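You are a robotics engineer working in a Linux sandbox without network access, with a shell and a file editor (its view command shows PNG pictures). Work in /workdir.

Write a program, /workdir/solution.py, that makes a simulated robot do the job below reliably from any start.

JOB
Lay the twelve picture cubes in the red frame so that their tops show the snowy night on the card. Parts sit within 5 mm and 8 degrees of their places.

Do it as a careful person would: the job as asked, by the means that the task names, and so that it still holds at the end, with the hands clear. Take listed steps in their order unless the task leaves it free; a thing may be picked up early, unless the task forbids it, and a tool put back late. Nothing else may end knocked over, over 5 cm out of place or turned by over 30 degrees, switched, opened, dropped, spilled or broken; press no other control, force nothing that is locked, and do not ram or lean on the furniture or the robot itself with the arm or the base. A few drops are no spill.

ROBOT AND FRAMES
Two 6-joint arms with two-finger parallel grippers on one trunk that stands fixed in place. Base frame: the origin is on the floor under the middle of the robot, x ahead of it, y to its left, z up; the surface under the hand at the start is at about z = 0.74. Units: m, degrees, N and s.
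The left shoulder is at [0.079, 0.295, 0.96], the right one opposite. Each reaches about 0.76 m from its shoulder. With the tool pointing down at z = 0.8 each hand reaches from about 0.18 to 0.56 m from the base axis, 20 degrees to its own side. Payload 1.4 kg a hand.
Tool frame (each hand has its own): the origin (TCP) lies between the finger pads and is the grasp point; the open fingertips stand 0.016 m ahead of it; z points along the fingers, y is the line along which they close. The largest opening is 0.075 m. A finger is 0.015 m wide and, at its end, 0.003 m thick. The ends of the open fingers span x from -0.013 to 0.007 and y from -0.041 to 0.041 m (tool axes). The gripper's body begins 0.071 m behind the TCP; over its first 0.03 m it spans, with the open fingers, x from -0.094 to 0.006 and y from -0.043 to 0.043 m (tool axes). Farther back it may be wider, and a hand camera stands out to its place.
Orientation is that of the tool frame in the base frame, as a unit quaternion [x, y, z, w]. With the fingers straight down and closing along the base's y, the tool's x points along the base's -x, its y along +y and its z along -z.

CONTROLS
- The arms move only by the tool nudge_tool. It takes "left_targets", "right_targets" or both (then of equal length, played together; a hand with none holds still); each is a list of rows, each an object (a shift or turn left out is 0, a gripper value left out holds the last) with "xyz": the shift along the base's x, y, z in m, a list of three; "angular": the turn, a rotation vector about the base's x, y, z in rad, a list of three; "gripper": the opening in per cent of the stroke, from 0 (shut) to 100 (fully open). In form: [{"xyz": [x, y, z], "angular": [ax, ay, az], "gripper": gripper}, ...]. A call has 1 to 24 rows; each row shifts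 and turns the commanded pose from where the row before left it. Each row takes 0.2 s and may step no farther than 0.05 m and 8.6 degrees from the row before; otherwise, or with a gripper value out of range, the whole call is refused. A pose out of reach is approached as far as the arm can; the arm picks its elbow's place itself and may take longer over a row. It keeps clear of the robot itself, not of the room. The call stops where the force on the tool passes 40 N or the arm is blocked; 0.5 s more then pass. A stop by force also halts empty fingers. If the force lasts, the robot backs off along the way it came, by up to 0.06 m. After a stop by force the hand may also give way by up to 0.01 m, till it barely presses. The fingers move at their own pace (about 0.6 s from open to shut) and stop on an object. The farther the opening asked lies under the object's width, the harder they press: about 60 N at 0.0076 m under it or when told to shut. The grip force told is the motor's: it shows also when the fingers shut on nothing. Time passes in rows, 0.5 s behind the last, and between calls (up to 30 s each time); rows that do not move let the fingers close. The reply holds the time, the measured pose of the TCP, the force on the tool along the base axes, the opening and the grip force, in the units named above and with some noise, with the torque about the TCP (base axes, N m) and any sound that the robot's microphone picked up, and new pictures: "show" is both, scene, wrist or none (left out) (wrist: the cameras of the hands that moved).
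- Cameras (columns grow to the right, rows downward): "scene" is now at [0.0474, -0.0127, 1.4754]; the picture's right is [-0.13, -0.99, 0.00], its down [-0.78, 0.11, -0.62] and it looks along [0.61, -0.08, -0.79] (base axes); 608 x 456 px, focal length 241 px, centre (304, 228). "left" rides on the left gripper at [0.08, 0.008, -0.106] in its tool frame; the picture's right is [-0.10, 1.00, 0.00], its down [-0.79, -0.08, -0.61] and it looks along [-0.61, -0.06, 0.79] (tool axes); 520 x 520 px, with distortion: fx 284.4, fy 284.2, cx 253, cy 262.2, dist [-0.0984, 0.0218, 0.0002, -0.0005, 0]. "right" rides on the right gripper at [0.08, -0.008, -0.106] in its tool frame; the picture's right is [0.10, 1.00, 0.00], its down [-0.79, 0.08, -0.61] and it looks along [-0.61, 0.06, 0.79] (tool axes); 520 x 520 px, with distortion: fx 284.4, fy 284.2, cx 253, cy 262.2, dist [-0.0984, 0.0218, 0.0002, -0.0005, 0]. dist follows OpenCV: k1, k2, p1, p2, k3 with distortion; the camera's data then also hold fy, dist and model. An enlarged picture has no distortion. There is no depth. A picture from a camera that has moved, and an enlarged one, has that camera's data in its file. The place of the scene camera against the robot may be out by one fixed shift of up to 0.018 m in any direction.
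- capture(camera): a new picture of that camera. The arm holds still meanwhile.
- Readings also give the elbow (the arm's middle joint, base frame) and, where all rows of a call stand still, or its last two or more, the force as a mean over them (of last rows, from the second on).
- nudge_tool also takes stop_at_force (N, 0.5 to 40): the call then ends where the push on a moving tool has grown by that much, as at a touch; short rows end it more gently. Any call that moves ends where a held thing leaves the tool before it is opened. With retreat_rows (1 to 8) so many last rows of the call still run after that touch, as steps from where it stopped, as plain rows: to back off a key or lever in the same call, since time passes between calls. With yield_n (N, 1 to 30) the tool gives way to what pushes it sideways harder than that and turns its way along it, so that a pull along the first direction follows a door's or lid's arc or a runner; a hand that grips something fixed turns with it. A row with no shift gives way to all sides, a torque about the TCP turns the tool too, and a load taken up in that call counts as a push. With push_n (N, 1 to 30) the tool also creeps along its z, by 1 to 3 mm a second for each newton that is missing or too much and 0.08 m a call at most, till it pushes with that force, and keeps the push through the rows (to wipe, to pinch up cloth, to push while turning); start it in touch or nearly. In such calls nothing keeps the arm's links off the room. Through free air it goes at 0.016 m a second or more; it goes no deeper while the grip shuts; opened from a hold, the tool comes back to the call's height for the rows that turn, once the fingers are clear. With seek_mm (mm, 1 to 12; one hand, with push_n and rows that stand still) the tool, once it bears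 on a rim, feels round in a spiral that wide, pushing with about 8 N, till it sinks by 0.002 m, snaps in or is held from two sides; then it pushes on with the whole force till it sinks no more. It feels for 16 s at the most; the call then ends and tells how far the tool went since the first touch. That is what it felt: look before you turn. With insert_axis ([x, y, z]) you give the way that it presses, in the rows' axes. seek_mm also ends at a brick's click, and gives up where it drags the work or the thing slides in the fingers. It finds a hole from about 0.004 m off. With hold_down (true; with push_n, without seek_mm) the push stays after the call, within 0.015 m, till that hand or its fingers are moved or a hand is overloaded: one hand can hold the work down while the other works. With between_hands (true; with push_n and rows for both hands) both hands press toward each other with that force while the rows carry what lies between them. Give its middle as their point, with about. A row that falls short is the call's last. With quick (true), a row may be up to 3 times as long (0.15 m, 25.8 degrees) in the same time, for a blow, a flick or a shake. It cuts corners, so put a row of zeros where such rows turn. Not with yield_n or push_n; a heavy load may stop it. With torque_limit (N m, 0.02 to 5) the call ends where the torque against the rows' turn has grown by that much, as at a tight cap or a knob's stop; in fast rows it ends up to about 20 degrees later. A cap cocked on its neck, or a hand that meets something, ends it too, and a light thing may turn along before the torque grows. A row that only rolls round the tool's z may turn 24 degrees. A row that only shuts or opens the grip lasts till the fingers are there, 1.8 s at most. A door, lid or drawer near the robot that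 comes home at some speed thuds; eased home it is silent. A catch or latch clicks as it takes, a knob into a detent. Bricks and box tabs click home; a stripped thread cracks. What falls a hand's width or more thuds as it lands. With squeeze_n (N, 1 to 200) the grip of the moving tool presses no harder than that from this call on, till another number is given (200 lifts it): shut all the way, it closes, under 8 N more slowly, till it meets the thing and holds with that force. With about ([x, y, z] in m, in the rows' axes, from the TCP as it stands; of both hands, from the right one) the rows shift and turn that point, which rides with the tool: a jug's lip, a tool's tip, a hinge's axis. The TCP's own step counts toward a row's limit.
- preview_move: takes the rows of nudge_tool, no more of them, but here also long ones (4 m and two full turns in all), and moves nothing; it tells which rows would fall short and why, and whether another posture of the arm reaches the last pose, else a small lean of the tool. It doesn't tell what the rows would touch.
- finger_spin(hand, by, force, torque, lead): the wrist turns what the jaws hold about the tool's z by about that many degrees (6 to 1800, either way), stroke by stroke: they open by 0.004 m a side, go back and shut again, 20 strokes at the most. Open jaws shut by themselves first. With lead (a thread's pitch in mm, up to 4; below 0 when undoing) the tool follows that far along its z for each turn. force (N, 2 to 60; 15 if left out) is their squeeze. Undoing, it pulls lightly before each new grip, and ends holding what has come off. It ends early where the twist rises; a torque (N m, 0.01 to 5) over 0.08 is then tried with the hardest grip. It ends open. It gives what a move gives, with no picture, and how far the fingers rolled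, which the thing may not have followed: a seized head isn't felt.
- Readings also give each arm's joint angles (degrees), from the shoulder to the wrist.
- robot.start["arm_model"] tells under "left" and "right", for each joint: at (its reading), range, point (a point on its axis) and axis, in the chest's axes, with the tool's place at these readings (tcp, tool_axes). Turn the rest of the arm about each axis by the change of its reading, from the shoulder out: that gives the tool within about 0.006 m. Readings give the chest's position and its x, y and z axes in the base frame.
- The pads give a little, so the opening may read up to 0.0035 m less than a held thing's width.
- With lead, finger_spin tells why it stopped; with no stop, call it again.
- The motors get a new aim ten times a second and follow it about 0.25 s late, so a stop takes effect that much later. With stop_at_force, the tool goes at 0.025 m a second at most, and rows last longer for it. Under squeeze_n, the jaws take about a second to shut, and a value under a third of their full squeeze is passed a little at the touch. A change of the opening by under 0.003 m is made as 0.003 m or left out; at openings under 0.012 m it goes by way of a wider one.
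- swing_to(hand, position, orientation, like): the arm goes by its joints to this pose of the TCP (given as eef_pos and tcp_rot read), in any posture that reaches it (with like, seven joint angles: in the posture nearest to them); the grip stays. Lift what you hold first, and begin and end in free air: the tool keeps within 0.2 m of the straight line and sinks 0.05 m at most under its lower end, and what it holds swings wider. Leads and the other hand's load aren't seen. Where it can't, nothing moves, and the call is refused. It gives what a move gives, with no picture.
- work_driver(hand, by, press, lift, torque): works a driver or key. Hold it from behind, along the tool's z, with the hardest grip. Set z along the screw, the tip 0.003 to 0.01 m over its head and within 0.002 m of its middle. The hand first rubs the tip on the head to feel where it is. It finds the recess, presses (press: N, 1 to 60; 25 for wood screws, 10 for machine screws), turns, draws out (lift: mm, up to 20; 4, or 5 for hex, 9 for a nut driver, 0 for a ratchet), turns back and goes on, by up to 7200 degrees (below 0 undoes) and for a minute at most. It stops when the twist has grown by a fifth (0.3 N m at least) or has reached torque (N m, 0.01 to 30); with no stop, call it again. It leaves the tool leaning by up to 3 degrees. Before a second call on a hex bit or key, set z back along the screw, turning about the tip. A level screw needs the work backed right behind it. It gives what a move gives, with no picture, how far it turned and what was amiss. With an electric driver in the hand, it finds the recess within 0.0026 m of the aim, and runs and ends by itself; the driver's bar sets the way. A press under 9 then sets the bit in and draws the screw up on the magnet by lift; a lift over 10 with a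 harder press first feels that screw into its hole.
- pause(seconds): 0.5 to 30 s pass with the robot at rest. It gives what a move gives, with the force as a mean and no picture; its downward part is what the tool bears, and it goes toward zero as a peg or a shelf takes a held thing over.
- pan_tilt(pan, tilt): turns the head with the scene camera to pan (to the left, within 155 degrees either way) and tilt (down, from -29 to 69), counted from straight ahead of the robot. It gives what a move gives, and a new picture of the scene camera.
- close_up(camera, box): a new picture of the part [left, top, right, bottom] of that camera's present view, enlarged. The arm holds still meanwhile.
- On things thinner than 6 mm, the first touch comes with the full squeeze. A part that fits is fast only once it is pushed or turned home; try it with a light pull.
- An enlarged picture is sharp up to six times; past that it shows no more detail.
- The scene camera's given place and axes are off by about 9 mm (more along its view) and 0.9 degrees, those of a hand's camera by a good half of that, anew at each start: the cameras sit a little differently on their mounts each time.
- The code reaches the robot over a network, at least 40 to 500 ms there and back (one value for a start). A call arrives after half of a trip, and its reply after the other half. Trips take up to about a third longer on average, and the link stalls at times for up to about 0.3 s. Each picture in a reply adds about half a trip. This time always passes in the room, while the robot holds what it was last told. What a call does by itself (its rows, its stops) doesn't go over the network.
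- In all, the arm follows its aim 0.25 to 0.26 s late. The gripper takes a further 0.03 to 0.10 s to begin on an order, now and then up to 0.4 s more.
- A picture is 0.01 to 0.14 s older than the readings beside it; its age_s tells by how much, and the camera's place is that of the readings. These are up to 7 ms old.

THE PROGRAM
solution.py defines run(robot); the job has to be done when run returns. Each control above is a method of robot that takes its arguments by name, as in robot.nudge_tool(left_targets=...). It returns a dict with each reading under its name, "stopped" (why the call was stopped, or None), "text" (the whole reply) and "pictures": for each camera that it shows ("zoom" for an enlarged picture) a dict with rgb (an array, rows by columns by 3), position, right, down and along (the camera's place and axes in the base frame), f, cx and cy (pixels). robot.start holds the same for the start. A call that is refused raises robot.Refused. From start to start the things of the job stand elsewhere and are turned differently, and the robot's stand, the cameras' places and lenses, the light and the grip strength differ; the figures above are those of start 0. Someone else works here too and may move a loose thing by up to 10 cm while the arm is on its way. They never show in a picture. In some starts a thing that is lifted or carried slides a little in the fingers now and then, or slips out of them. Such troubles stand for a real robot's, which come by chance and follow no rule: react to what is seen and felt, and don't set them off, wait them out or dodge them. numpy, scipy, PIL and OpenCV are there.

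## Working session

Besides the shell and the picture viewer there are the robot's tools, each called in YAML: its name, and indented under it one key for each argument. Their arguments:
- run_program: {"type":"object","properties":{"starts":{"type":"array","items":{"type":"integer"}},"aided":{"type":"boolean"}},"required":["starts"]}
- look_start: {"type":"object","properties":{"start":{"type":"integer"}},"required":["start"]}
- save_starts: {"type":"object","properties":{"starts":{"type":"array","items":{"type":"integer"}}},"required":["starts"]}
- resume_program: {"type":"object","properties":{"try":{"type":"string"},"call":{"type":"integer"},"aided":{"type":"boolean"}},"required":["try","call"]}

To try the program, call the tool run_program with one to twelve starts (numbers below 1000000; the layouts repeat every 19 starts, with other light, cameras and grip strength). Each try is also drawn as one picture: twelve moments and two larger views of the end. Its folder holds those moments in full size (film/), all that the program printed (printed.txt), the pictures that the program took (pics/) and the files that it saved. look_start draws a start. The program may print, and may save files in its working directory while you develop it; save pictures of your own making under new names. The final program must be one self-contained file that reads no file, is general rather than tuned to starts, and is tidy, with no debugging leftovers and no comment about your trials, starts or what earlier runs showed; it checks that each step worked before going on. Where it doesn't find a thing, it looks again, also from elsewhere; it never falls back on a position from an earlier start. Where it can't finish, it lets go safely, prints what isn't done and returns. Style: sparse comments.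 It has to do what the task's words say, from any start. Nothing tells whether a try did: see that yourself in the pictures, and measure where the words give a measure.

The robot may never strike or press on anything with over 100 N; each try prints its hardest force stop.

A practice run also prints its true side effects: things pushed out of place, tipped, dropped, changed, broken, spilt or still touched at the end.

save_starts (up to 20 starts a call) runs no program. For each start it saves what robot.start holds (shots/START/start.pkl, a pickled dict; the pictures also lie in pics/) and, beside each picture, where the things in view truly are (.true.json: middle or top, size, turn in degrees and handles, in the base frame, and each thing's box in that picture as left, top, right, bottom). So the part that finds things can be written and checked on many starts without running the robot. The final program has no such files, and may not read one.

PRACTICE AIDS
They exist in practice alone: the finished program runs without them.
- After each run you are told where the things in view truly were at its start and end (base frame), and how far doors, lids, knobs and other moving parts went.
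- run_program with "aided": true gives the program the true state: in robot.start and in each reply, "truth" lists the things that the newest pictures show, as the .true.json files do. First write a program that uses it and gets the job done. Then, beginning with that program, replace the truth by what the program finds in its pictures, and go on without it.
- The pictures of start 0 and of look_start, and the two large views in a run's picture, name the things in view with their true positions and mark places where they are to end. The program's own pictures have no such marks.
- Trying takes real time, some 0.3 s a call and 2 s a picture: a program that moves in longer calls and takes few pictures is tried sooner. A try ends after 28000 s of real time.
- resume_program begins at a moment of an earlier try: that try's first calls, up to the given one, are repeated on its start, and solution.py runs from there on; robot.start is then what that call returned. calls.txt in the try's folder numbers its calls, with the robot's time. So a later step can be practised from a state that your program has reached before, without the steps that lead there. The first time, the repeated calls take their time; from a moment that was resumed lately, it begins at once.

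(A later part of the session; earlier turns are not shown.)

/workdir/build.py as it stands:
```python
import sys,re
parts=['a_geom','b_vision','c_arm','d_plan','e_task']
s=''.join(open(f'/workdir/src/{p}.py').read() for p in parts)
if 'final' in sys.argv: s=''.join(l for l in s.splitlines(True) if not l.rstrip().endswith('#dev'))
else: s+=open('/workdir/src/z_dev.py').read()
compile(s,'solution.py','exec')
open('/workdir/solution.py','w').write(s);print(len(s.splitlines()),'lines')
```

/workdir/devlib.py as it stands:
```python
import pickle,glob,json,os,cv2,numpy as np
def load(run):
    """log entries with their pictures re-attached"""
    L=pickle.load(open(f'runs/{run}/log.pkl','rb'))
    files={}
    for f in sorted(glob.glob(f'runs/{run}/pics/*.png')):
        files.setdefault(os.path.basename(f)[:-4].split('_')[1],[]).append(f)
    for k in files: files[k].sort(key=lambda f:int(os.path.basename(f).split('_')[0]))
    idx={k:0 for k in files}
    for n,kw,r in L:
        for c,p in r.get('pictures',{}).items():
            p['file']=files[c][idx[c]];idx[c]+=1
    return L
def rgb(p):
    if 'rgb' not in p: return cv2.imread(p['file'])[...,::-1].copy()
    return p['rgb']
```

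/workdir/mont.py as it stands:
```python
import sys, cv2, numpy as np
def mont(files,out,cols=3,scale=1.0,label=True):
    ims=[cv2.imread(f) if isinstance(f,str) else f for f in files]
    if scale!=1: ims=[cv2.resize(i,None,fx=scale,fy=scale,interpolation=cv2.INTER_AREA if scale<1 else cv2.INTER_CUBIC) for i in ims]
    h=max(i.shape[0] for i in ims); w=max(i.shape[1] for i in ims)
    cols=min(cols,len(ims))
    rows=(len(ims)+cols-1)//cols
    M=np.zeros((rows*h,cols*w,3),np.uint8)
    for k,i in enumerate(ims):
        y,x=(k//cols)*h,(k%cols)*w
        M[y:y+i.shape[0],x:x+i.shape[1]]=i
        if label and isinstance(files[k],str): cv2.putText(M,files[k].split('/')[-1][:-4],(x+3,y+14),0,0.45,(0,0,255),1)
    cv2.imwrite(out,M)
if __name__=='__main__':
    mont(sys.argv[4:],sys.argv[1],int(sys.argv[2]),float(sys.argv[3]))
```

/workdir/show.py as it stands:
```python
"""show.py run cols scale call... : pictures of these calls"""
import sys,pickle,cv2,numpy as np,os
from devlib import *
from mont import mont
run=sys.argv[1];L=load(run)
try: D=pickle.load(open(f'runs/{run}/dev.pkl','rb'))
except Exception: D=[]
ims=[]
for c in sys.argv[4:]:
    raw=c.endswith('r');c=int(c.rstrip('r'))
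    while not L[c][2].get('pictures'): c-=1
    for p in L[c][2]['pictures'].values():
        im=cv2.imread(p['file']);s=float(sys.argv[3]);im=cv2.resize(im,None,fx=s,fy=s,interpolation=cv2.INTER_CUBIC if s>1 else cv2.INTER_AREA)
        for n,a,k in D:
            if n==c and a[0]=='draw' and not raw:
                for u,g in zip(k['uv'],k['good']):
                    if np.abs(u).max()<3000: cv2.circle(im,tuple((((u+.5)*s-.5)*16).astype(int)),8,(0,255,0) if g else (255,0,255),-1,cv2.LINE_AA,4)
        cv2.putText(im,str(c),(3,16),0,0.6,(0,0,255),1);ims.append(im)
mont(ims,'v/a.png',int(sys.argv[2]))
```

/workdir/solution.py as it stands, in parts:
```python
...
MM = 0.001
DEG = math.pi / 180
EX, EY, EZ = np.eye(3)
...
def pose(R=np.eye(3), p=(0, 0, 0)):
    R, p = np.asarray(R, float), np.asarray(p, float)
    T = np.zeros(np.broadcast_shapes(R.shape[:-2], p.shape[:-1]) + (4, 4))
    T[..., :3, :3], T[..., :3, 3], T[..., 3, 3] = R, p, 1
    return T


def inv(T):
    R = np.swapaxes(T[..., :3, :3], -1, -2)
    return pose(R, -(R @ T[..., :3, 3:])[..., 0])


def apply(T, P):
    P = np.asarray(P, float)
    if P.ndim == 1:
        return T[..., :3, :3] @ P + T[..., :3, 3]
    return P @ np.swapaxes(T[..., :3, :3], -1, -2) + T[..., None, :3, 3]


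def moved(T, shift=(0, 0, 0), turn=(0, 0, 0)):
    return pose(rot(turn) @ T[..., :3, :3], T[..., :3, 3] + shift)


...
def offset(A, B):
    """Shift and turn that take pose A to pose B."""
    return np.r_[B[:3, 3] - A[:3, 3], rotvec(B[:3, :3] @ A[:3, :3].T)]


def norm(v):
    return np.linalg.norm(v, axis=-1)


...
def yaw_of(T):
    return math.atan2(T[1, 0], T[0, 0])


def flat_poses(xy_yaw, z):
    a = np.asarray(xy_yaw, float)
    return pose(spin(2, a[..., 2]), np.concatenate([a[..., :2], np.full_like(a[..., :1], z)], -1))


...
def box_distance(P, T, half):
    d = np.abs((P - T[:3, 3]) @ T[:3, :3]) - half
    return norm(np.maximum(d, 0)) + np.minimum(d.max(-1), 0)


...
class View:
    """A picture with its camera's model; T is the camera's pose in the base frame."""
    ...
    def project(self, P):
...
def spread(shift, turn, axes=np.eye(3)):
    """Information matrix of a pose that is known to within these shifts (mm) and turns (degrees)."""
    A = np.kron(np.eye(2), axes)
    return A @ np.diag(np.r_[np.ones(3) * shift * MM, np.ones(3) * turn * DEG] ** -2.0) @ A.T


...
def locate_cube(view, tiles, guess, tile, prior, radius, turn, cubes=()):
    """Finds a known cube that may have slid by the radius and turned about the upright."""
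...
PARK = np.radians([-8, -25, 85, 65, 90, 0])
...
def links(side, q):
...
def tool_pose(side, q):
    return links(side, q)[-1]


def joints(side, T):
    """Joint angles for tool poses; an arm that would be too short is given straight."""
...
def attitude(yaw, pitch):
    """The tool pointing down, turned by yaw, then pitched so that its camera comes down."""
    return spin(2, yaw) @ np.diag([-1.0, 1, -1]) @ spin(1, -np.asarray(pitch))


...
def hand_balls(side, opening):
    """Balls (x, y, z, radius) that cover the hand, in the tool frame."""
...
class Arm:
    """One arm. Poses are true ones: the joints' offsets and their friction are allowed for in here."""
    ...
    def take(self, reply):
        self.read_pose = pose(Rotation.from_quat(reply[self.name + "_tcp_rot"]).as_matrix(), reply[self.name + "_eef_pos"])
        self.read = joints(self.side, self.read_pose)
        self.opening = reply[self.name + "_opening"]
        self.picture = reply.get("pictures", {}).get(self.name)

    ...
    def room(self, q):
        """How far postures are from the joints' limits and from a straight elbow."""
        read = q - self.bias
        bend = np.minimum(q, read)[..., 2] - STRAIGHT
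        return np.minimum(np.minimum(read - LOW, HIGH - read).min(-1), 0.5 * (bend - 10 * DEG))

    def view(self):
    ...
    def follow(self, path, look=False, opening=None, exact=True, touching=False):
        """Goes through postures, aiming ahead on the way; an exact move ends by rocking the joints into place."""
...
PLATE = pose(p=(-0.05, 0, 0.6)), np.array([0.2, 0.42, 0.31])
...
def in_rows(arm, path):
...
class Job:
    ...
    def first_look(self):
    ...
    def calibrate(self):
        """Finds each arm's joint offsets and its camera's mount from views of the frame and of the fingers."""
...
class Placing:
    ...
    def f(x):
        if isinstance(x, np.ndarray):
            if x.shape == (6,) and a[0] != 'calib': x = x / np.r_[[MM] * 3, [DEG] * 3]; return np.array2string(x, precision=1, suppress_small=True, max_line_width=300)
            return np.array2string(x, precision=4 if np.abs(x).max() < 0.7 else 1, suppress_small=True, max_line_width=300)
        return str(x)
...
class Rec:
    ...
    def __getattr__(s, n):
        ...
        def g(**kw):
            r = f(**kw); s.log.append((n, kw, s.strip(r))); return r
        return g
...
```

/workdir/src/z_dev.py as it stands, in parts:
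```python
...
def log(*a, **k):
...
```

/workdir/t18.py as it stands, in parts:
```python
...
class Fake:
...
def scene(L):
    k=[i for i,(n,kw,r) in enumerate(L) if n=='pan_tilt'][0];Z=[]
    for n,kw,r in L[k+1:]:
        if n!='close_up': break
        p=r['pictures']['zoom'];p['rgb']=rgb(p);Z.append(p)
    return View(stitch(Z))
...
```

```bash
cd /workdir && grep -A1 calib runs/009_start107/dev.txt runs/009_start99/dev.txt| cut -c1-620; awk '$1>=15 && $1<=30' runs/009_start107/dev.txt | grep frame; grep -h "STEP\| sight" runs/009_start107/dev.txt | grep -A1 STEP | grep -v '^--' | cut -c1-100 | paste - - | head -24; python3 - <<'E'
from devlib import *
L=load('009_start99')
for k in range(130,136): r=L[k][2];print(r['right_eef_pos'],r['right_joint angles'],r['right_contact_force'],r['text'].split('\n')[-1][:200] if 'head' not in r['text'].split('\n')[-1] else [l for l in r['text'].split('\n') if not l.startswith(('left','right_','chest','head','time'))])
E
python3 show.py 009_start99 3 0.8 131 133 152
```

```text
runs/009_start107/dev.txt:31 calib [-0.0117  0.0224  0.0397] [-2.   0.6 -0.1  2.8  2.   0.1] [-0.0066  0.0015  0.0013  0.0048  0.0057  0.0035] [ 3.1 -0.2 -0.1 -3.6  1.3 -1.9] [-0.0017 -0.0021  0.0121  0.0052  0.0021  0.0164] 
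runs/009_start107/dev.txt- [-0.5 -0.4  0.5  0.1  0.7  0.3  0.7  0.2 -0.5 -0.6  0.2 -0.5 -0.2  0.7  0.  -0.1 -0.1  0.4 -0.  -0.2  0.5 -0.3 -0.   0.4 -0.3 -0.4  0.3 -0.2  0.2 -0.1 -0.4  0.2 -0.7 -0.5 -0.3 -0.   0.2  0.3  0.2  0.1  0.6  0.3 -0.3 -0.4 -0.  -0.5  0.3 -0.4 -0.   0.3 -0.   0.4  0.3 -0.1  0.2  0.1 -0.5  0.3  0.
--
runs/009_start99/dev.txt:32 calib [-0.0085  0.0039  0.0197] [-0.1  0.7 -0.4  2.1  1.2  2.2] [ 0.0006  0.0016  0.0037  0.0098  0.0064 -0.0033] [ 0.8 -0.2  0.7  0.   1.4 -5.4] [-0.0009  0.0007  0.0026  0.0044  0.0005  0.0057] 
runs/009_start99/dev.txt- [-1.4 -1.6 -1.3 -0.9 -1.4  0.2  0.7  0.5  0.  -0.2  0.2 -0.2  0.1 -0.2  0.4  0.1  0.3 -0.3 -0.4  0.   0.6  0.3  0.2  0.   1.4  0.6 -0.3 -0.9  0.1 -0.1 -0.6  0.8  0.2 -0.5  0.3  0.1 -1.  -0.4  0.1  0.1  0.4 -0.1  0.1  0.4  0.9 -0.   0.3  0.7  0.4  0.3 -0.4  0.4 -0.1 -0.3  0.4 -0.4 -0.3  1.3  0.
17 frame 0.89 [ -9.4 -11.4   5.8  -3.9  -0.4   0.3]
18 frame 0.91 [ 1.4  8.8 -9.6 -0.7 -1.2 -0.2]
19 frame 0.92 [-2.1  1.5 -0.1 -0.1 -0.1  0.2]
20 frame 0.89 [ 0.5 -0.7  0.6 -0.3 -0.   0.2]
21 frame 0.67 [-0.2 -0.6  0.6 -0.2  0.1 -0.1]
22 frame 0.94 [-0.6 -0.1 -1.2 -0.4  0.  -0.1]
26 frame 0.86 [ -1.5 -19.5   6.8  -0.6   5.   -1.4]
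27 frame 0.74 [-0.9  2.2  1.1 -0.4  0.2 -0.1]
28 frame 0.68 [-0.2  5.8  0.  -0.1  0.1  0.1]
29 frame 0.91 [ 1.7  1.1 -0.8 -0.5 -0.1  0.2]
30 frame 0.89 [ 0.6  1.8  0.6 -0.6 -0.   0.2]
31 STEP 0 left 2.82 [0.6 0.2 0.8] 30 None	35 sight 0 0.97 0.97 0.75 [-2.5  3.6 -0.8  0.1 -0.4 -0. ]
50 STEP 4 right 2.96 [ 0.6 -0.1  0.8] 25 [ 0.4 -0.1  0.8]	54 sight 4 0.08 0.0 0.68 [0.1 0.4 0.1 0.  0.  0.1]
70 STEP 4 right 3.27 [ 0.6 -0.2  0.8] 35 [ 0.4 -0.1  0.8]	72 sight 4 0.97 0.95 0.56 [ 6.5  3.5 -0.5  0.3 -0.2 -0.1]
82 STEP 4 left 0.92 [ 0.3 -0.1  0.8] 20 None	86 sight 4 1.0 0.97 0.81 [-2.2 -1.5  1.5 -0.7  0.8 -0.2]
108 STEP 8 left 3.33 [0.4 0.3 0.8] 50 [0.4 0.4 0.8]	109 sight 8 0.94 0.83 0.78 [-6.2  2.   1.   0.4  0.2 -0. ]
119 STEP 8 left 0.24 [0.4 0.4 0.8] 20 None	121 sight 8 0.9 0.94 0.81 [ 2.   1.9 -0.5  0.5  0.1 -0.5]
134 STEP None right 2.54 [ 0.4 -0.2  0.8] 35 [ 0.4 -0.1  0.8]	138 sight None 1.0 0.0 1.0 [ 3.  -3.  -1.8 -0.   0.   1.1]
148 STEP None left 2.8 [ 0.4 -0.1  0.8] 25 [ 0.4 -0.1  0.8]	152 sight None 0.86 0.0 -0.01 [-0.9 -1.3 -0.6 -0.   0.   0.5]
163 STEP None right 2.9 [ 0.4 -0.1  0.8] 45 [ 0.4 -0.1  0.8]	167 sight None 1.0 0.0 -0.64 [-3.2  2.2 -2.4 -0.1  0.6  0.4]
177 STEP None left 2.6 [ 0.4 -0.1  0.8] 35 [ 0.4 -0.1  0.8]	181 sight None 0.86 0.0 -0.14 [-1.5 -2.2 -1.2  0.  -0.  -0.2]
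192 STEP None right 4.4 [ 0.4 -0.1  0.8] 0 [ 0.4 -0.1  0.8]	196 sight None 0.96 0.0 -0.04 [ 0.6  0.7 -0.  -0.5 -0.4 -0.5]
205 STEP None right 2.54 [ 0.4 -0.1  0.8] 35 [ 0.4 -0.1  0.8]	206 sight None 0.98 0.0 -0.06 [-0.8 -0.4  0.   0.  -0.  -0.4]
216 STEP 1 left 0.54 [ 0.4 -0.1  0.8] 20 None	220 sight 1 0.99 0.98 0.81 [-1.2 -1.8  2.6 -0.1 -0.   0.5]
234 STEP 2 left 0.2 [0.5 0.4 0.8] 15 None	235 sight 2 1.0 0.96 0.86 [-5.8  4.7 -0.9  0.2 -0.1  0.8]
249 STEP 5 left 0.26 [0.5 0.3 0.8] 20 None	250 sight 5 0.98 0.98 0.81 [-3.2  3.3 -0.9  0.1 -0.3 -0. ]
263 STEP 9 left 0.12 [0.3 0.2 0.8] 10 None	264 sight 9 1.0 0.98 0.88 [-2.1 -1.  -0.4 -0.1  0.1  0.1]
277 STEP 3 left 2.6 [0.6 0.3 0.8] 35 [0.5 0.3 0.8]	278 sight 3 0.99 0.98 0.64 [-3.3  6.7 -0.9  0.3 -0.1  0.2]
287 STEP 3 left 0.06 [0.5 0.3 0.8] 10 None	289 sight 3 1.0 0.98 0.87 [ 0.9  0.1 -1.2  0.2  0.  -0.4]
306 STEP 6 right 7.1 [ 0.7 -0.3  0.8] 55 None	310 sight 6 0.87 0.98 0.39 [12.7  6.2  1.6  0.1 -0.   0.2]
326 STEP 6 right 8.6 [ 0.7 -0.3  0.8] 55 None	328 sight 6 0.88 0.98 0.42 [11.8  4.4  1.   0.  -0.1 -0.1]
345 STEP 6 right 10.1 [ 0.7 -0.3  0.8] 55 None	347 sight 6 0.88 0.98 0.4 [11.8  5.9  1.4  0.1  0.   0.2]
364 STEP 6 right 11.6 [ 0.7 -0.3  0.8] 55 None	366 sight 6 0.88 0.98 0.4 [14.9  4.4  1.4 -0.2 -0.   0.2]
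382 STEP 6 right 13.1 [ 0.7 -0.3  0.8] 55 None	384 sight 6 0.87 0.98 0.39 [13.1  4.8  1.   0.1 -0.  -0. ]
400 STEP 6 right 14.61 [ 0.7 -0.3  0.8] 55 None	402 sight 6 0.87 0.98 0.43 [11.5  4.6  1.1 -0.1  0.1  0.3]
[0.3184, -0.2924, 0.8419] [-6.2, -16.0, 0.0, 159.0, -1.4, 74.7, -11.3] [-0.3, 0.4, -0.4] ["right joints allow a turn about the tool's z of: [140.0, -110.0]"]
[0.3181, -0.2924, 0.8351] [-6.0, -14.3, 0.0, 159.9, -3.9, 75.1, -10.9] [0.8, -1.2, 0.3] ["right hand out of reach, approached as far as the arm can: row 1 (row 1: the arm would meet the robot's body; short by 0.005 m and 0.0 degrees)", "right joints allow a turn about the tool's z of: [140.0, -110.0]"]
[0.3138, -0.2931, 0.8332] [-6.3, -14.5, 0.0, 159.9, -2.6, 75.0, -11.1] [0.7, 1.0, 0.9] ["right hand out of reach, approached as far as the arm can: row 3 (row 3: the arm would meet the robot's body; short by 0.012 m and 0.0 degrees)", "right joints allow a turn about the tool's z of: [140.0, -110.0]"]
[0.3085, -0.2952, 0.8313] [-6.9, -14.5, 0.0, 159.5, -0.6, 75.1, -11.5] [-0.5, 0.9, 1.8] ["right hand out of reach, approached as far as the arm can: row 6 (row 6: the arm would meet the robot's body; short by 0.007 m and 0.0 degrees)", "right joints allow a turn about the tool's z of: [140.0, -110.0]"]
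[0.3004, -0.2945, 0.8306] [-6.5, -16.1, 0.0, 160.1, 1.5, 75.7, -11.2] [-0.5, 0.0, 1.3] ["right hand out of reach, approached as far as the arm can: row 6 (row 6: the arm would meet the robot's body; short by 0.009 m and 0.0 degrees)", "right joints allow a turn about the tool's z of: [140.0, -110.0]"]
[0.2998, -0.2939, 0.8298] [-6.5, -16.1, 0.0, 160.5, 1.1, 75.7, -11.1] [0.0, -0.8, 0.7] ["right joints allow a turn about the tool's z of: [140.0, -110.0]"]
```

View /workdir/v/a.png

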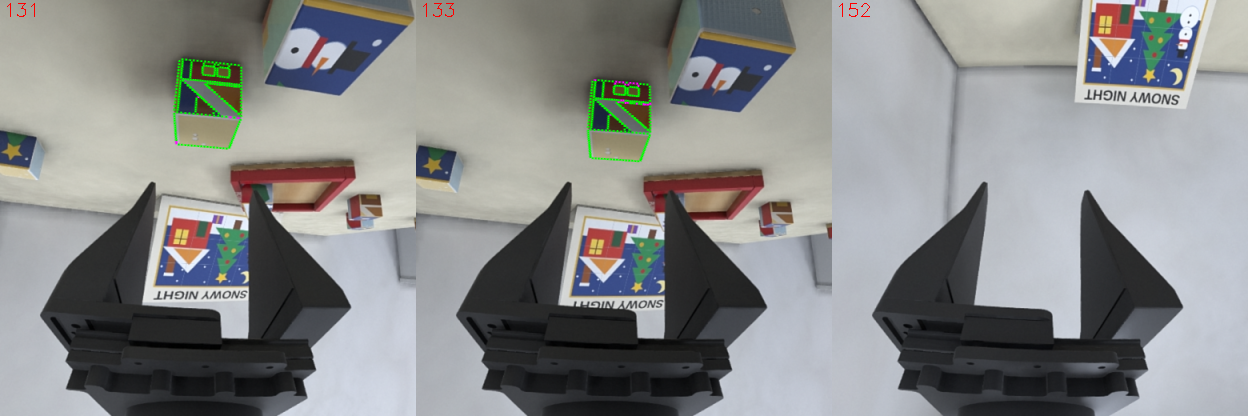

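```bash
cd /workdir && python3 - <<'E'
from devlib import *
import glob
L=load('009_start99')
for k in (136,137,138,151,152,166,167): r=L[k][2];print(k,L[k][0],r.get('right_eef_pos'),r.get('right_joint angles'),[l[:260] for l in r['text'].split('\n') if 'reach' in l])
for d in sorted(glob.glob('runs/00[89]*')):
    L=load(d[5:]);o=[(k,l[:5],l.split('(')[-1][:75],r[l.split()[0]+'_joint angles']) for k,(n,kw,r) in enumerate(L) for l in r['text'].split('\n') if 'out of reach' in l]
    if 'start99' not in d:
        for x in o[:4]: print(d,x)
E
cat > src/x2.py <<'E'
def _run(robot):
    rng=np.random.default_rng(int(abs(robot.start['left_eef_pos'][0])*1e4))
    out=[]
    for name in ('left','right'):
        arm=Arm(robot,name);arm.follow(in_rows(arm,np.linspace(arm.q,PARK,30)))
    for name in ('left','right'):
        arm=Arm(robot,name);arm.take(robot.pause(seconds=0.5));arm.aim=arm.read_pose
        q0=joints(arm.side,pose(attitude(0,0.1),(0.40,0.2*arm.side,0.93)))
        arm.follow(in_rows(arm,np.linspace(arm.q,q0,30)))
        n=0
        while n<330:
            T=pose(attitude(rng.uniform(-np.pi,np.pi),rng.uniform(-40,58)*DEG),(rng.uniform(0.16,0.42),arm.side*rng.uniform(-0.25,0.58),rng.uniform(0.76,0.88)))
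            q=joints(arm.side,T)
            if arm.room(q)<3*DEG: continue
            fr=links(arm.side,q[None]);b=hand_balls(arm.side,0.06);g=(box_distance(apply(fr[-1],b[:,:3])[0],*PLATE)-b[:,3]).min()
            if g<-0.01 or (g>0.06 and q[2]<145*DEG and rng.random()<0.9): continue
            n+=1
            rows=[];A=arm.aim
            for B in tool_pose(arm.side,np.linspace(arm.q,q,9)[1:]):
                d=offset(A,B);rows.append({'xyz':d[:3].tolist(),'angular':d[3:].tolist()});A=B
            try: r=robot.preview_move(**{name+'_targets':rows})
            except robot.Refused as e: r={'text':'REFUSED '+str(e)}
            out.append((arm.side,q,g,{k:v for k,v in r.items() if k!='pictures'}))
        arm.follow(in_rows(arm,np.linspace(arm.q,PARK,30)))
    pickle.dump(out,open('x2.pkl','wb'))
E
python3 build.py; cat src/x2.py >> solution.py; sed -i 's/^            r = f(\*\*kw); s.log.append((n, kw, s.strip(r))); return r/&/' solution.py
```

```text
136 nudge_tool [0.2999, -0.2942, 0.8298] [-6.5, -16.1, 0.0, 160.5, 1.0, 75.7, -11.2] []
137 nudge_tool [0.2822, -0.2914, 0.9273] [-6.2, -31.8, 0.0, 143.0, 36.8, 75.8, -11.0] []
138 nudge_tool [0.3032, -0.33, 1.2612] [-10.3, -12.2, 0.0, 53.5, 86.1, 86.5, 5.3] []
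151 nudge_tool [0.3063, -0.3303, 1.2617] [-10.3, -10.9, 0.0, 52.0, 86.8, 86.5, 5.3] ['right hand out of reach, approached as far as the arm can: row 1 (row 1: joint 4 at its end (1 is at the shoulder); short by 0.024 m and 7.0 degrees)']
152 nudge_tool [0.3062, -0.3303, 1.2618] [-10.3, -10.9, 0.0, 52.0, 86.8, 86.5, 5.3] []
166 nudge_tool [0.3065, -0.3317, 1.2717] [-10.8, -10.2, 0.0, 49.1, 87.2, 86.3, 5.3] ['right hand out of reach, approached as far as the arm can: row 1 (row 1: joint 4 at its end (1 is at the shoulder); short by 0.038 m and 8.0 degrees)']
167 nudge_tool [0.3065, -0.331, 1.2718] [-10.6, -10.2, 0.0, 49.1, 87.2, 86.3, 5.4] []
runs/008_start5 (110, 'left ', "row 3: the arm would meet the robot's body; short by 0.003 m and 1.0 degree", [68.8, 52.2, 0.0, 72.7, 54.3, 87.8, -100.2])
runs/008_start5 (111, 'left ', "row 2: the arm would meet the robot's body; short by 0.01 m and 2.0 degrees", [68.7, 52.2, 0.0, 73.7, 53.3, 87.6, -100.3])
runs/008_start5 (112, 'left ', "row 2: the arm would meet the robot's body; short by 0.014 m and 2.0 degree", [68.8, 52.2, 0.0, 73.4, 53.8, 87.4, -100.4])
1659 lines
```

run_program:
  starts: [99]
  aided: true

```text
start 99: the program ran to its end; ended at 256 s after 668 calls; force stops 0; side effects: none; picture: runs/010_start99/film.png
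truly, at the start (base frame, m): red cube frame middle [0.483, -0.101, 0.752], turned 35.0 degrees; picture cube middle [0.548, 0.172, 0.76], turned 6.0 degrees; picture cube middle [0.488, -0.465, 0.76], turned -93.0 degrees; picture cube middle [0.342, 0.243, 0.76], turned 50.0 degrees; picture cube middle [0.463, 0.064, 0.76], turned 115.0 degrees; picture cube middle [0.25, -0.268, 0.76], turned 14.0 degrees; picture cube middle [0.502, 0.366, 0.76], turned 165.0 degrees; picture cube middle [0.544, -0.553, 0.76], turned 42.0 degrees; picture cube middle [0.327, -0.293, 0.76], turned -75.0 degrees; picture cube middle [0.347, 0.098, 0.76], turned -111.0 degrees; picture cube middle [0.65, 0.153, 0.76], turned -74.0 degrees; picture cube middle [0.639, -0.4, 0.76], turned -83.0 degrees; picture cube middle [0.478, -0.294, 0.76], turned 57.0 degrees
truly, at the end (base frame, m): red cube frame middle [0.483, -0.101, 0.752], turned 35.0 degrees; picture cube middle [0.548, 0.172, 0.76], turned 6.0 degrees; picture cube middle [0.488, -0.465, 0.76], turned -93.0 degrees; picture cube middle [0.342, 0.243, 0.76], turned 50.0 degrees; picture cube middle [0.463, 0.064, 0.76], turned 115.0 degrees; picture cube middle [0.25, -0.268, 0.76], turned 14.0 degrees; picture cube middle [0.502, 0.366, 0.76], turned 165.0 degrees; picture cube middle [0.544, -0.553, 0.76], turned 42.0 degrees; picture cube middle [0.327, -0.293, 0.76], turned -75.0 degrees; picture cube middle [0.347, 0.098, 0.76], turned -111.0 degrees; picture cube middle [0.65, 0.153, 0.76], turned -74.0 degrees; picture cube middle [0.639, -0.4, 0.76], turned -83.0 degrees; picture cube middle [0.478, -0.294, 0.76], turned 57.0 degrees
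troubles: [] cpu 3
```

```bash
cd /workdir && cat > t24.py <<'E'
import pickle,numpy as np,collections,re
from solution import *
np.set_printoptions(precision=1,suppress=True,linewidth=200)
o=pickle.load(open('runs/010_start99/x2.pkl','rb'))
print(o[0][3]);bad=[x for x in o if 'short' in x[3]['text'] and 'No row' not in x[3]['text']]
print(collections.Counter(re.sub(r'[-\d.]+','#',x[3]['text'])[:110] for x in o).most_common(6))
print(bad[0][3])
E
python3 t24.py
```

```text
{'stopped': None, 'text': 'every row is in reach', 'every row is in reach': '', 'truth': [{'name': 'red cube frame', 'centre': [0.483, -0.101, 0.752], 'size': [0.187, 0.147, 0.024], 'yaw': 35.0, 'tilt': 0, 'foot_top_z': [0.74, 0.764]}, {'name': 'picture cube', 'centre': [0.548, 0.172, 0.76], 'size': [0.04, 0.04, 0.04], 'yaw': 6.0, 'tilt': 0, 'foot_top_z': [0.74, 0.78]}, {'name': 'picture cube', 'centre': [0.488, -0.465, 0.76], 'size': [0.04, 0.04, 0.04], 'yaw': -93.0, 'tilt': 90, 'foot_top_z': [0.74, 0.78]}, {'name': 'picture cube', 'centre': [0.342, 0.243, 0.76], 'size': [0.04, 0.04, 0.04], 'yaw': 50.0, 'tilt': 0, 'foot_top_z': [0.74, 0.78]}, {'name': 'picture cube', 'centre': [0.463, 0.064, 0.76], 'size': [0.04, 0.04, 0.04], 'yaw': 115.0, 'tilt': 0, 'foot_top_z': [0.74, 0.78]}, {'name': 'picture cube', 'centre': [0.25, -0.268, 0.76], 'size': [0.04, 0.04, 0.04], 'yaw': 14.0, 'tilt': 0, 'foot_top_z': [0.74, 0.78]}, {'name': 'picture cube', 'centre': [0.502, 0.366, 0.76], 'size': [0.04, 0.04, 0.04], 'yaw': 165.0, 'tilt': 0, 'foot_top_z': [0.74, 0.78]}, {'name': 'picture cube', 'centre': [0.544, -0.553, 0.76], 'size': [0.04, 0.04, 0.04], 'yaw': 42.0, 'tilt': 0, 'foot_top_z': [0.74, 0.78]}, {'name': 'picture cube', 'centre': [0.327, -0.293, 0.76], 'size': [0.04, 0.04, 0.04], 'yaw': -75.0, 'tilt': 90, 'foot_top_z':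 [0.74, 0.78]}, {'name': 'picture cube', 'centre': [0.347, 0.098, 0.76], 'size': [0.04, 0.04, 0.04], 'yaw': -111.0, 'tilt': 90, 'foot_top_z': [0.74, 0.78]}, {'name': 'picture cube', 'centre': [0.65, 0.153, 0.76], 'size': [0.04, 0.04, 0.04], 'yaw': -74.0, 'tilt': 0, 'foot_top_z': [0.74, 0.78]}, {'name': 'picture cube', 'centre': [0.639, -0.4, 0.76], 'size': [0.04, 0.04, 0.04], 'yaw': -83.0, 'tilt': 0, 'foot_top_z': [0.74, 0.78]}, {'name': 'picture cube', 'centre': [0.478, -0.294, 0.76], 'size': [0.04, 0.04, 0.04], 'yaw': 57.0, 'tilt': 0, 'foot_top_z': [0.74, 0.78]}]}
[('every row is in reach', 564), ("left hand would fall short: row # (row #: the arm would meet the robot's body; short by # m and # degrees; no ", 46), ("right hand would fall short: row # (row #: the arm would meet the robot's body; short by # m and # degrees; no", 42), ("left hand would fall short: row #, # (row #: the arm would meet the robot's body; short by # m and # degrees; ", 4), ("right hand would fall short: row #, # (row #: the arm would meet the robot's body; short by # m and # degrees;", 2), ("left hand would fall short: row #, #, # (row #: the arm would meet the robot's body; short by # m and # degree", 1)]
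{'stopped': None, 'text': "left hand would fall short: row 8 (row 8: the arm would meet the robot's body; short by 0.025 m and 7.0 degrees; no clear posture reaches the last pose from here)", 'left hand would fall short': "row 8 (row 8: the arm would meet the robot's body; short by 0.025 m and 7.0 degrees; no clear posture reaches the last pose from here)", 'truth': [{'name': 'red cube frame', 'centre': [0.483, -0.101, 0.752], 'size': [0.187, 0.147, 0.024], 'yaw': 35.0, 'tilt': 0, 'foot_top_z': [0.74, 0.764]}, {'name': 'picture cube', 'centre': [0.548, 0.172, 0.76], 'size': [0.04, 0.04, 0.04], 'yaw': 6.0, 'tilt': 0, 'foot_top_z': [0.74, 0.78]}, {'name': 'picture cube', 'centre': [0.488, -0.465, 0.76], 'size': [0.04, 0.04, 0.04], 'yaw': -93.0, 'tilt': 90, 'foot_top_z': [0.74, 0.78]}, {'name': 'picture cube', 'centre': [0.342, 0.243, 0.76], 'size': [0.04, 0.04, 0.04], 'yaw': 50.0, 'tilt': 0, 'foot_top_z': [0.74, 0.78]}, {'name': 'picture cube', 'centre': [0.463, 0.064, 0.76], 'size': [0.04, 0.04, 0.04], 'yaw': 115.0, 'tilt': 0, 'foot_top_z': [0.74, 0.78]}, {'name': 'picture cube', 'centre': [0.25, -0.268, 0.76], 'size': [0.04, 0.04, 0.04], 'yaw': 14.0, 'tilt': 0, 'foot_top_z': [0.74, 0.78]}, {'name': 'picture cube', 'centre': [0.502, 0.366, 0.76], 'size': [0.04, 0.04, 0.04], 'yaw': 165.0, 'tilt': 0, 'foot_top_z': [0.74, 0.78]}, {'name': 'picture cube', 'centre': [0.544, -0.553, 0.76], 'size': [0.04, 0.04, 0.04], 'yaw': 42.0, 'tilt': 0, 'foot_top_z': [0.74, 0.78]}, {'name': 'picture cube', 'centre': [0.327, -0.293, 0.76], 'size': [0.04, 0.04, 0.04], 'yaw': -75.0, 'tilt': 90, 'foot_top_z': [0.74, 0.78]}, {'name': 'picture cube', 'centre': [0.347, 0.098, 0.76], 'size': [0.04, 0.04, 0.04], 'yaw': -111.0, 'tilt': 90, 'foot_top_z': [0.74, 0.78]}, {'name': 'picture cube', 'centre':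 [0.65, 0.153, 0.76], 'size': [0.04, 0.04, 0.04], 'yaw': -74.0, 'tilt': 0, 'foot_top_z': [0.74, 0.78]}, {'name': 'picture cube', 'centre': [0.639, -0.4, 0.76], 'size': [0.04, 0.04, 0.04], 'yaw': -83.0, 'tilt': 0, 'foot_top_z': [0.74, 0.78]}, {'name': 'picture cube', 'centre': [0.478, -0.294, 0.76], 'size': [0.04, 0.04, 0.04], 'yaw': 57.0, 'tilt': 0, 'foot_top_z': [0.74, 0.78]}]}
```

```bash
cd /workdir && cat > t24.py <<'E'
import pickle,numpy as np,collections,re
from solution import *
np.set_printoptions(precision=0,suppress=True,linewidth=200)
o=pickle.load(open('runs/010_start99/x2.pkl','rb'))
bad=np.array(['fall short' in x[3]['text'] for x in o]);q=np.array([x[1] for x in o]);side=np.array([x[0] for x in o])
B=[];
for s,qq in zip(side,q):
    b=hand_balls(s,0.06);P=apply(tool_pose(s,qq),b[:,:3]);P[:,1]*=s;B.append(np.c_[P,b[:,3]])
B=np.array(B)
def g(half,c): return box_distance(B[...,:3],pose(p=c),np.array(half))-B[...,3]
G=g(PLATE[1],PLATE[0][:3,3]);gm=G.min(1)
for lo in range(-10,70,5):
    m=(gm*1000>=lo)&(gm*1000<lo+5);print(lo,m.sum(),bad[m].sum())
print('bad with large gap')
for k in np.argsort(-gm*bad)[:14]: j=G[k].argmin();print(round(gm[k]*1000),np.degrees(q[k]),j-B.shape[1],B[k,j]*1000)
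print('ok with small gap')
for k in np.argsort(gm+bad)[:10]: j=G[k].argmin();print(round(gm[k]*1000),np.degrees(q[k]),j-B.shape[1],B[k,j]*1000)
print('q3 ok max',np.degrees(np.sort(q[~bad,2])[-8:]))
E
python3 t24.py
```

```text
-10 49 32
-5 40 19
0 42 19
5 45 17
10 47 8
15 48 1
20 38 0
25 42 0
30 33 0
35 42 0
40 45 0
45 46 0
50 29 0
55 28 0
60 6 0
65 3 0
bad with large gap
15 [-67.  29. 129.  43.  69.  44.] -75 [154. 435. 842.   0.]
14 [53. 40. 98. 66. 83. 15.] -117 [164.  52. 809.   0.]
13 [-72.  12. 147.  25.  74.  78.] -69 [163. 417. 861.   0.]
12 [ 62.  27. 127.  -0.  86.  -7.] -15 [162.  -9. 824.   0.]
11 [ 52.  25. 108.  60.  78.  41.] -117 [161.  21. 843.   0.]
11 [60. 53. 72. 71. 74. 42.] -117 [161. -84. 805.   0.]
11 [ 15. -20. 153.  44.  91.  20.] -69 [161. 314. 913.   0.]
11 [-53.   5. 146.  31.  88.  66.] -83 [153. 430. 843.   0.]
10 [ 50.  37. 104.  74.  91.  -1.] -63 [160. 137. 838.   0.]
10 [ -7.  18. 140.  43.  98. -21.] -117 [160. 325. 787.   0.]
10 [-50.   3. 156. -11.  71. -27.] -3 [123. 450. 835.  20.]
10 [-39.  11. 152.  12. 139.  84.] -15 [150. 430. 827.   0.]
10 [ 22.  -3. 155.  29.  94. 108.] -69 [160. 197. 861.   0.]
9 [ 42.  22. 118.  55.  71.  50.] -63 [159. 107. 836.   0.]
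ok with small gap
-10 [ 32.   7. 145.  32.  90.  -0.] -3 [135. 264. 920.  20.]
-9 [ 12.  -7. 154.  10. 102.  27.] -3 [161. 236. 879.  20.]
-9 [ 76.  37.  84.  35. 107.  34.] -3 [104. -74. 921.  20.]
-9 [-47.  -4. 146.  27.  93.  14.] -3 [139. 356. 921.  20.]
-8 [ 72.  51.  63.  69.  92. -32.] -25 [ 142. -177.  889.    0.]
-8 [66. 58. 63. 63. 81. 62.] -3 [ 116. -121.  922.   20.]
-8 [  4.   2. 144.  30.  92.  20.] -3 [155. 257. 920.  20.]
-8 [ 57.  -3. 140.  29. 105.  44.] -3 [ 86. 129. 922.  20.]
-7 [-25.  -7. 152.  34. 147.  89.] -75 [142. 413. 876.   0.]
-7 [-51. -18. 155.  11. 109.  28.] -3 [163. 369. 891.  20.]
q3 ok max [162. 163. 163. 163. 164. 165. 166. 170.]
```

```bash
cd /workdir && cat >> t24.py <<'E'
print('----')
for s,qq in ((-1,[-6,-14.3,159.9,-3.9,75.1,-10.9]),(1,[68.8,52.2,72.7,54.3,87.8,-100.2])):
    b=hand_balls(s,0.06);P=apply(tool_pose(s,np.radians(qq)),b[:,:3]);d=box_distance(P,*PLATE)-b[:,3];print(d.min()*1000,d.argmin()-len(d),P[d.argmin()]*1000)
for k in np.argsort(-q[:,2])[:34]: print(int(bad[k]),round(gm[k]*1000),np.degrees(q[k]),round(np.degrees(q[k,1:4].sum())),end=' | ' if k%1 else '\n')
E
python3 t24.py | sed -n '/----/,$p'
```

```text
----
10.140193705746054 -3 [ 180. -332.  866.]
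12.546923816255106 -79 [163. -89. 844.]
0 -7 [-69.  22. 170. -60.  70. -18.] 132
1 8 [-10. -32. 168.  13.  41. -51.] 149
1 -7 [-61. -22. 167.  10.  45. -56.] 154
0 24 [ -7. -18. 166. -18.  74. -13.] 130
1 -7 [-17.   0. 165.  -4. 108.  43.] 162
0 32 [ 19.   2. 165. -21. 137.  47.] 145
0 26 [ 25.  -1. 164. -14.  69. -30.] 148
0 3 [ -9. -28. 163.   9. 121.  36.] 145
0 46 [-15.  14. 163. -35.  50. -40.] 143
0 46 [ 15. -13. 163. -24.  83.  -5.] 126
1 -1 [  9.  -1. 163.  18.  88. -79.] 180
0 17 [ 39.  12. 162. -44. 102.  10.] 131
0 12 [-65.   6. 161. -35.  87.  -3.] 132
0 14 [ 42.  17. 161. -44.  86.  -4.] 135
1 -7 [ -6. -57. 161.  43.  76. -20.] 147
0 14 [-78.   2. 161.  -7.  53. -53.] 156
1 3 [-26.   5. 161. -16.  65. -36.] 149
0 77 [ -9.  26. 160. -60.  75. -11.] 127
0 19 [  6.   9. 160.   9. 116. -94.] 178
0 18 [-60.  20. 160. -48.  86.  -4.] 132
1 4 [ 22.   3. 160. -11. 118.  41.] 152
1 -5 [ -7. -43. 160.  45.  92.   5.] 161
0 5 [-15. -30. 160.  22. 139.  55.] 152
1 6 [ -6. -15. 159.  30.  57. -81.] 175
0 79 [ 15.  17. 159. -52.  80.  -7.] 124
0 6 [-11. -13. 159.  -3.  92.   3.] 142
1 9 [ 34.  -2. 158. -17.  95.   6.] 139
0 22 [ 26.   2. 158.   4.  65. -55.] 164
0 28 [ 14.   2. 158. -18.  89.  -1.] 142
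1 3 [ 17.   5. 158.  21.  98. -65.] 184
0 65 [ -2.   7. 158. -17. 125.  42.] 148
0 0 [ 26. -18. 158.  15.  77. -26.] 155
0 42 [ 11.  -4. 158.  -1. 129.  50.] 152
0 -7 [  1. -28. 158.  42. 126.  75.] 171
```

```bash
cd /workdir && python3 build.py && cat > t25.py <<'E'
import time,sys,pickle,glob,re
import solution
from solution import *
from devlib import load,rgb
from t18 import Fake,scene
np.set_printoptions(precision=1,suppress=True,linewidth=200)
out={}
for d in sorted(glob.glob('runs/00[89]*')):
    if d.endswith(('102','103')): continue
    L=load(d[5:]);D=pickle.load(open(d+'/dev.pkl','rb'))
    job=Job(Fake(L));job.photograph=lambda:scene(L);job.first_look()
    nc=[n for n,a,k in D if a[0]=='calib'][0]
    calls={s:[n for n,a,k in D if a[0]=='frame' and n<=nc and s in L[n][2]['pictures']] for s in('left','right')}
    def take(arm,n):
        r=L[n][2];p=r['pictures'][arm.name];p['rgb']=rgb(p);arm.take(r)
    job.viewpoints=lambda arm,c:calls[arm.name];job.travel=lambda arm,n,o:take(arm,n)
    cap={}
    def ls(f,x,**k):
        for name,c in zip(f.__code__.co_freevars,f.__closure__): cap[name]=c.cell_contents
        return least_squares(f,x,**k)
    solution.least_squares=ls
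    first=job.table.frame;mounts=[a.mount for a in job.arms];cubes0=[c.T for c in job.table.cubes]
    job.calibrate()
    S=[(a.side,r,s,w) for a,r,s,w in cap['sights']];TP=[(a.side,v.f,v.c,v.dist,P,uv) for a,v,P,uv in cap['tips']]
    tr=L[nc][2]['truth'];tf=[t for t in L[0][2]['truth'] if 'frame' in t['name']][0]
    # wrist sightings of cubes with truth
    W=[]
    for n,a,k in D:
        if a[0]=='sight' and a[2]>0.8 and len(W)<40 and n%2:
            name=list(L[n][2]['pictures'])[0];arm=job.arms[name=='right'];take(arm,n);v=arm.view()
            ts=[t for t in L[n][2]['truth'] if t['name']=='picture cube' and t['centre'][2]<0.762]
            if not ts: continue
            t=min(ts,key=lambda t:norm(t['centre']-arm.T[:3,3]))
            s=locate_cube(v,job.tiles,flat_poses([*t['centre'][:2],t['yaw']*DEG],0.76),None,spread(8,3),0.03,0.07)
            if s.support>0.75: W.append((arm.side,arm.read,inv(v.T)@s.T,np.array(t['centre'])))
    out[d]=(first,mounts,S,TP,tf,W,cubes0);print(d,len(W),flush=True)
pickle.dump(out,open('cal3.pkl','wb'))
E
python3 t25.py 2>&1 | tr '\n' ' '
```

```text
1659 lines
runs/008_start10 34 runs/008_start13 40 runs/008_start17 23 runs/008_start2 40 runs/008_start28 29 runs/008_start5 37 runs/009_start101 40 runs/009_start106 40 runs/009_start107 35 runs/009_start112 40 runs/009_start95 36 runs/009_start96 40 runs/009_start98 30 runs/009_start99 15 
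```

```bash
cd /workdir && cat > t26.py <<'E'
import pickle
from solution import *
np.set_printoptions(precision=1,suppress=True,linewidth=200)
C=pickle.load(open('cal3.pkl','rb'))
def calib(first,mounts,S,TP,sj,sm=(6,0.6),sf=(12,1),flex=0):
    sig=np.r_[sf[0]*MM,sf[0]*MM,sf[1]*DEG,np.tile(np.r_[np.array(sj)*DEG,[sm[0]*MM]*3,[sm[1]*DEG]*3],2)]
    def un(x): 
        y=x[3:].reshape(2,12);return moved(first,(x[0],x[1],0),x[2]*EZ),{s:y[i,:6] for i,s in enumerate((1,-1))},{s:moved(mounts[i],y[i,6:9],y[i,9:]) for i,s in enumerate((1,-1))}
    def f(x):
        F,b,m=un(x);o=[x/sig]
        for s,r,seen,w in S: o.append(w@offset(F,tool_pose(s,r+b[s])@m[s]@seen))
        for s,ff,c,dist,P,uv in TP:
            v=View.__new__(View);v.f,v.c,v.dist,v.T=ff,c,dist,m[s];o.append((v.project(P)-uv).ravel()/0.2)
        return np.concatenate(o)
    r=least_squares(f,np.zeros(27),x_scale=0.01);return un(r.x),r.x,r.cost
import sys
for name,kw in [('old',dict(sj=[2]*6)),('a',dict(sj=[.7,.7,.7,2.5,2.5,2.5])),('b',dict(sj=[.4,.4,.6,2.5,2.5,2.5])),('c',dict(sj=[.4,.4,.6,2.5,2.5,2.5],sm=(3.5,.5))),('d',dict(sj=[.25,.4,.6,2,2,2.5],sm=(3.5,.5),sf=(15,.7)))]:
    E=[];FE=[];X=[];mx=[]
    for d,(first,mounts,S,TP,tf,W,c0) in C.items():
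        (F,b,m),x,cost=calib(first,mounts,S,TP,**kw)
        FE.append(np.r_[(F[:2,3]-tf['centre'][:2])*1000,(math.degrees(yaw_of(F))-tf['yaw']+45)%90-45,cost])
        e=np.array([(tool_pose(s,r+b[s])@m[s]@seen)[:3,3]-t for s,r,seen,t in W])*1000;E.append(e);mx.append(np.percentile(norm(e),95));X+=list(x[3:].reshape(2,12))
    E=np.vstack(E);X=np.array(X)
    print(name,'frame',np.sqrt((np.array(FE)**2).mean(0)),'cubes mean',E.mean(0),'sd',E.std(0),'p95',np.array(mx).round().astype(int));print('     bias sd',np.degrees(X[:,:6].std(0)),'mean',np.degrees(X[:,:6].mean(0)),'mount',X[:,6:9].mean(0)*1000,X[:,6:9].std(0)*1000,np.degrees(X[:,9:].mean(0)),np.degrees(X[:,9:].std(0)))
print('scene',np.array([np.r_[(v[0][:2,3]-v[4]['centre'][:2])*1000,(math.degrees(yaw_of(v[0]))-v[4]['yaw']+45)%90-45] for v in C.values()]).std(0))
E
python3 t26.py
```

```text
old frame [ 6.7  7.1  1.1 16.8] cubes mean [-5.1  0.9 -0.8] sd [7.2 8.4 1.8] p95 [19  7  8 14 17 10 24 20 30 11 22 17 22 10]
     bias sd [1.3 0.3 0.5 1.8 1.1 2. ] mean [-0.   0.1  0.4  0.8  0.6 -0.3] mount [-2.  -0.3  1.3] [3.7 2.7 4.7] [-0.   0.1  0.1] [0.3 0.4 0.4]
a frame [ 6.5  6.   1.  19.4] cubes mean [-4.8  1.  -0.7] sd [6.7 7.5 1.8] p95 [17  7  9 13 16  9 22 17 28  9 20 16 21 10]
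     bias sd [1.2 0.3 0.2 1.8 1.1 2. ] mean [-0.   0.2  0.3  0.9  0.6 -0.3] mount [-2.  -0.3  1.3] [3.7 2.7 4.7] [-0.   0.1  0.1] [0.3 0.4 0.4]
b frame [ 6.7  4.6  0.9 25.7] cubes mean [-5.   1.2 -0.7] sd [6.5 6.3 1.8] p95 [15  7 11 13 15  9 20 16 24 10 18 15 21 10]
     bias sd [1.  0.3 0.2 1.7 1.1 2. ] mean [ 0.   0.2  0.3  0.9  0.6 -0.3] mount [-2.  -0.3  1.3] [3.8 2.8 4.7] [-0.   0.1  0.1] [0.3 0.4 0.4]
c frame [ 6.6  4.7  0.9 29. ] cubes mean [-5.   1.2 -0.7] sd [6.5 6.3 1.8] p95 [15  7 11 13 15  9 20 16 24  9 18 15 21 10]
     bias sd [1.  0.3 0.2 1.7 1.1 2. ] mean [ 0.   0.2  0.3  0.9  0.6 -0.3] mount [-2.  -0.3  1.3] [3.7 2.6 4.7] [-0.   0.1  0.1] [0.3 0.4 0.4]
d frame [ 6.7  3.   0.7 38. ] cubes mean [-5.1  1.1 -0.7] sd [6.2 4.9 1.9] p95 [12  7 12 13 13  9 18 16 19 10 14 12 20  8]
     bias sd [0.7 0.4 0.4 1.7 1.1 2. ] mean [ 0.   0.2  0.3  0.9  0.6 -0.3] mount [-2.  -0.3  1.3] [3.8 2.7 4.7] [-0.   0.1  0.1] [0.3 0.4 0.4]
scene [ 9.8 10.3  0.7]
```

```bash
cd /workdir && cat > slips.py <<'E'
import pickle,numpy as np,sys,glob
for r in sorted(sum([glob.glob(f'runs/{a}*') for a in sys.argv[1:]],[])):
    D=[(n,a) for n,a,k in pickle.load(open(r+'/dev.pkl','rb')) if not k];L=pickle.load(open(r+'/log.pkl','rb'));o=[]
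    for i,(n,a) in enumerate(D):
        if a[0]=='hold' and (np.abs(a[6][:3]).max()>0.0028 or np.abs(a[6][3:]).max()>0.06): o.append(f"{n}{'L' if D[i-1][1][0]=='lifted' else '!'}{(a[6][[0,2,4]]/np.r_[.001,.001,np.pi/180]).round().astype(int).tolist()}")
        if a[0]=='TROUBLE' and 'left the tool' in a[1]:
            rows=list(L[n][1].values())[0];o.append(f"OUT{n} after {D[i-1][1][0]} {a[1].split('stopped in ')[1][:6]}/{len(rows)}")
        if a[0]=='SLID': o.append('SLID')
    print(r[5:],sum(a[0]=='STEP' for n,a in D),*o)
E
python3 slips.py 009
```

```text
009_start101 27 212L[7, 18, -1] OUT252 after miss row 5 /5 344![-1, 4, 0]
009_start102 0
009_start103 10
009_start106 22 354![3, 7, 3]
009_start107 27 188![2, -3, 0]
009_start112 21
009_start95 19
009_start96 27 OUT50 after miss row 5 /5 134L[-4, 18, -1] 298![0, 6, 0]
009_start98 19
009_start99 17
```

```bash
cd /workdir && for x in "101 344" "106 354" "96 298" "107 188" "101 212"; do set -- $x; awk -v n=$2 '$1>=n-3 && $1<=n+1' runs/009_start$1/dev.txt | grep -v frame | cut -c1-150; echo; done; for x in "2 40" "10 217" "13 142" "2 399" "10 53"; do set -- $x; awk -v n=$2 '$1>=n-2 && $1<=n' runs/008_start$1/dev.txt | grep -v frame | cut -c1-150; echo; done
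```

```text
342 lifted
342 hold 9 1.0 0.95 0.0391 [-0.0029 -0.0001  0.0133] [ 0.3 -0.1  0.8 -0.3  2.   0.1]
344 hold 9 1.0 0.97 0.0391 [-0.0044 -0.0001  0.0173] [-1.5  0.   4.   0.1  0.3 -0.1]

352 lifted
352 hold 8 0.97 0.88 0.0391 [-0.0032 -0.0002  0.0094] [-0.4 -0.2 -0.9 -0.1 -2.2 -0.3]
354 hold 8 1.0 0.9 0.0391 [-0.0007  0.0002  0.0163] [2.5 0.4 6.9 0.1 3.4 0.1]

296 lifted
296 hold 8 0.89 0.9 0.0392 [-0.0025 -0.      0.0111] [-0.2 -0.  -0.7  0.  -1.5 -0. ]
298 hold 8 0.91 0.9 0.0392 [-0.0023  0.      0.0167] [ 0.2  0.1  5.7 -0.2 -0.   0. ]

186 lifted
186 hold None 0.84 0.0 0.0392 [-0.0037  0.0003  0.0116] [-0.3  0.3  0.6  0.   1.4  0.1]
188 hold None 1.0 0.0 0.0392 [-0.0021  0.      0.0081] [ 1.6 -0.3 -3.5 -0.1  0.4  0. ]

209 sight 3 0.97 0.81 0.45 [ 0.  -0.2  0.2 -0.1 -0.1  0.1]
209 miss [ 0.7 -0.6  4.  -0.1 -0.3 -0.1]
210 sight 3 0.96 0.83 0.47 [ 0.   0.6 -0.  -0.  -0.1  0.2]
210 miss [-1.3  1.3 -0.7  0.1  0.1  0.3]
212 lifted
212 hold 3 0.95 0.82 0.0388 [0.0057 0.0003 0.0292] [ 6.9  0.3 18.1 -0.7 -1.   0.1]
213 hold 3 0.95 0.9 0.0388 [0.0054 0.0002 0.0298] [-0.3 -0.1  0.6  0.1  0.1 -0.1]

38 hold 3 0.88 0.83 0.0391 [-0.0026 -0.      0.0116] [-0.2 -0.  -0.   0.2  0.  -0. ]
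40 hold 3 0.97 0.83 0.0391 [-0.0033 -0.      0.0179] [-0.8 -0.   6.3 -0.2 -2.4  0.5]

215 sight 4 0.99 0.9 0.6 [-0.1  0.1 -0.2  0.1 -0.   0. ]
215 miss [ 0.9  0.2 -0.2 -0.1  0.  -0.1]
217 hold 4 1.0 0.88 0.0386 [ 0.0054 -0.      0.0343] [ 2.1 -0.   6.2  0.4  4.3 -0.4]

140 sight 10 0.96 0.96 0.84 [-0.   0.6  0.3  0.1 -0.1  0.1]
140 miss [-0.8  0.6  0.9  0.1 -0.1  0.2]
142 hold 10 0.97 0.93 0.0389 [-0.0014 -0.0002  0.03  ] [-0.3 -0.2  4.4  0.7 -0.2 -0.1]

397 sight None 0.98 0.0 -0.29 [-1.   2.3  0.7  1.   0.7 -1.9]
397 miss [-0.6  2.   0.8  0.8  0.4 -1.9]
399 hold None 0.76 0.0 0.0394 [-0.0037 -0.0006  0.0127] [-1.6 -0.6  3.1 -0.  -3.6 -0.1]

52 hold 2 0.93 0.33 0.0392 [-0.004  -0.0004  0.0117] [-0.6 -0.4  0.3  0.  -0.  -0.4]
53 hold 2 0.98 0.45 0.0389 [-0.0013 -0.0002  0.0158] [ 2.7  0.2  4.1 -0.2  2.1  0.1]
```

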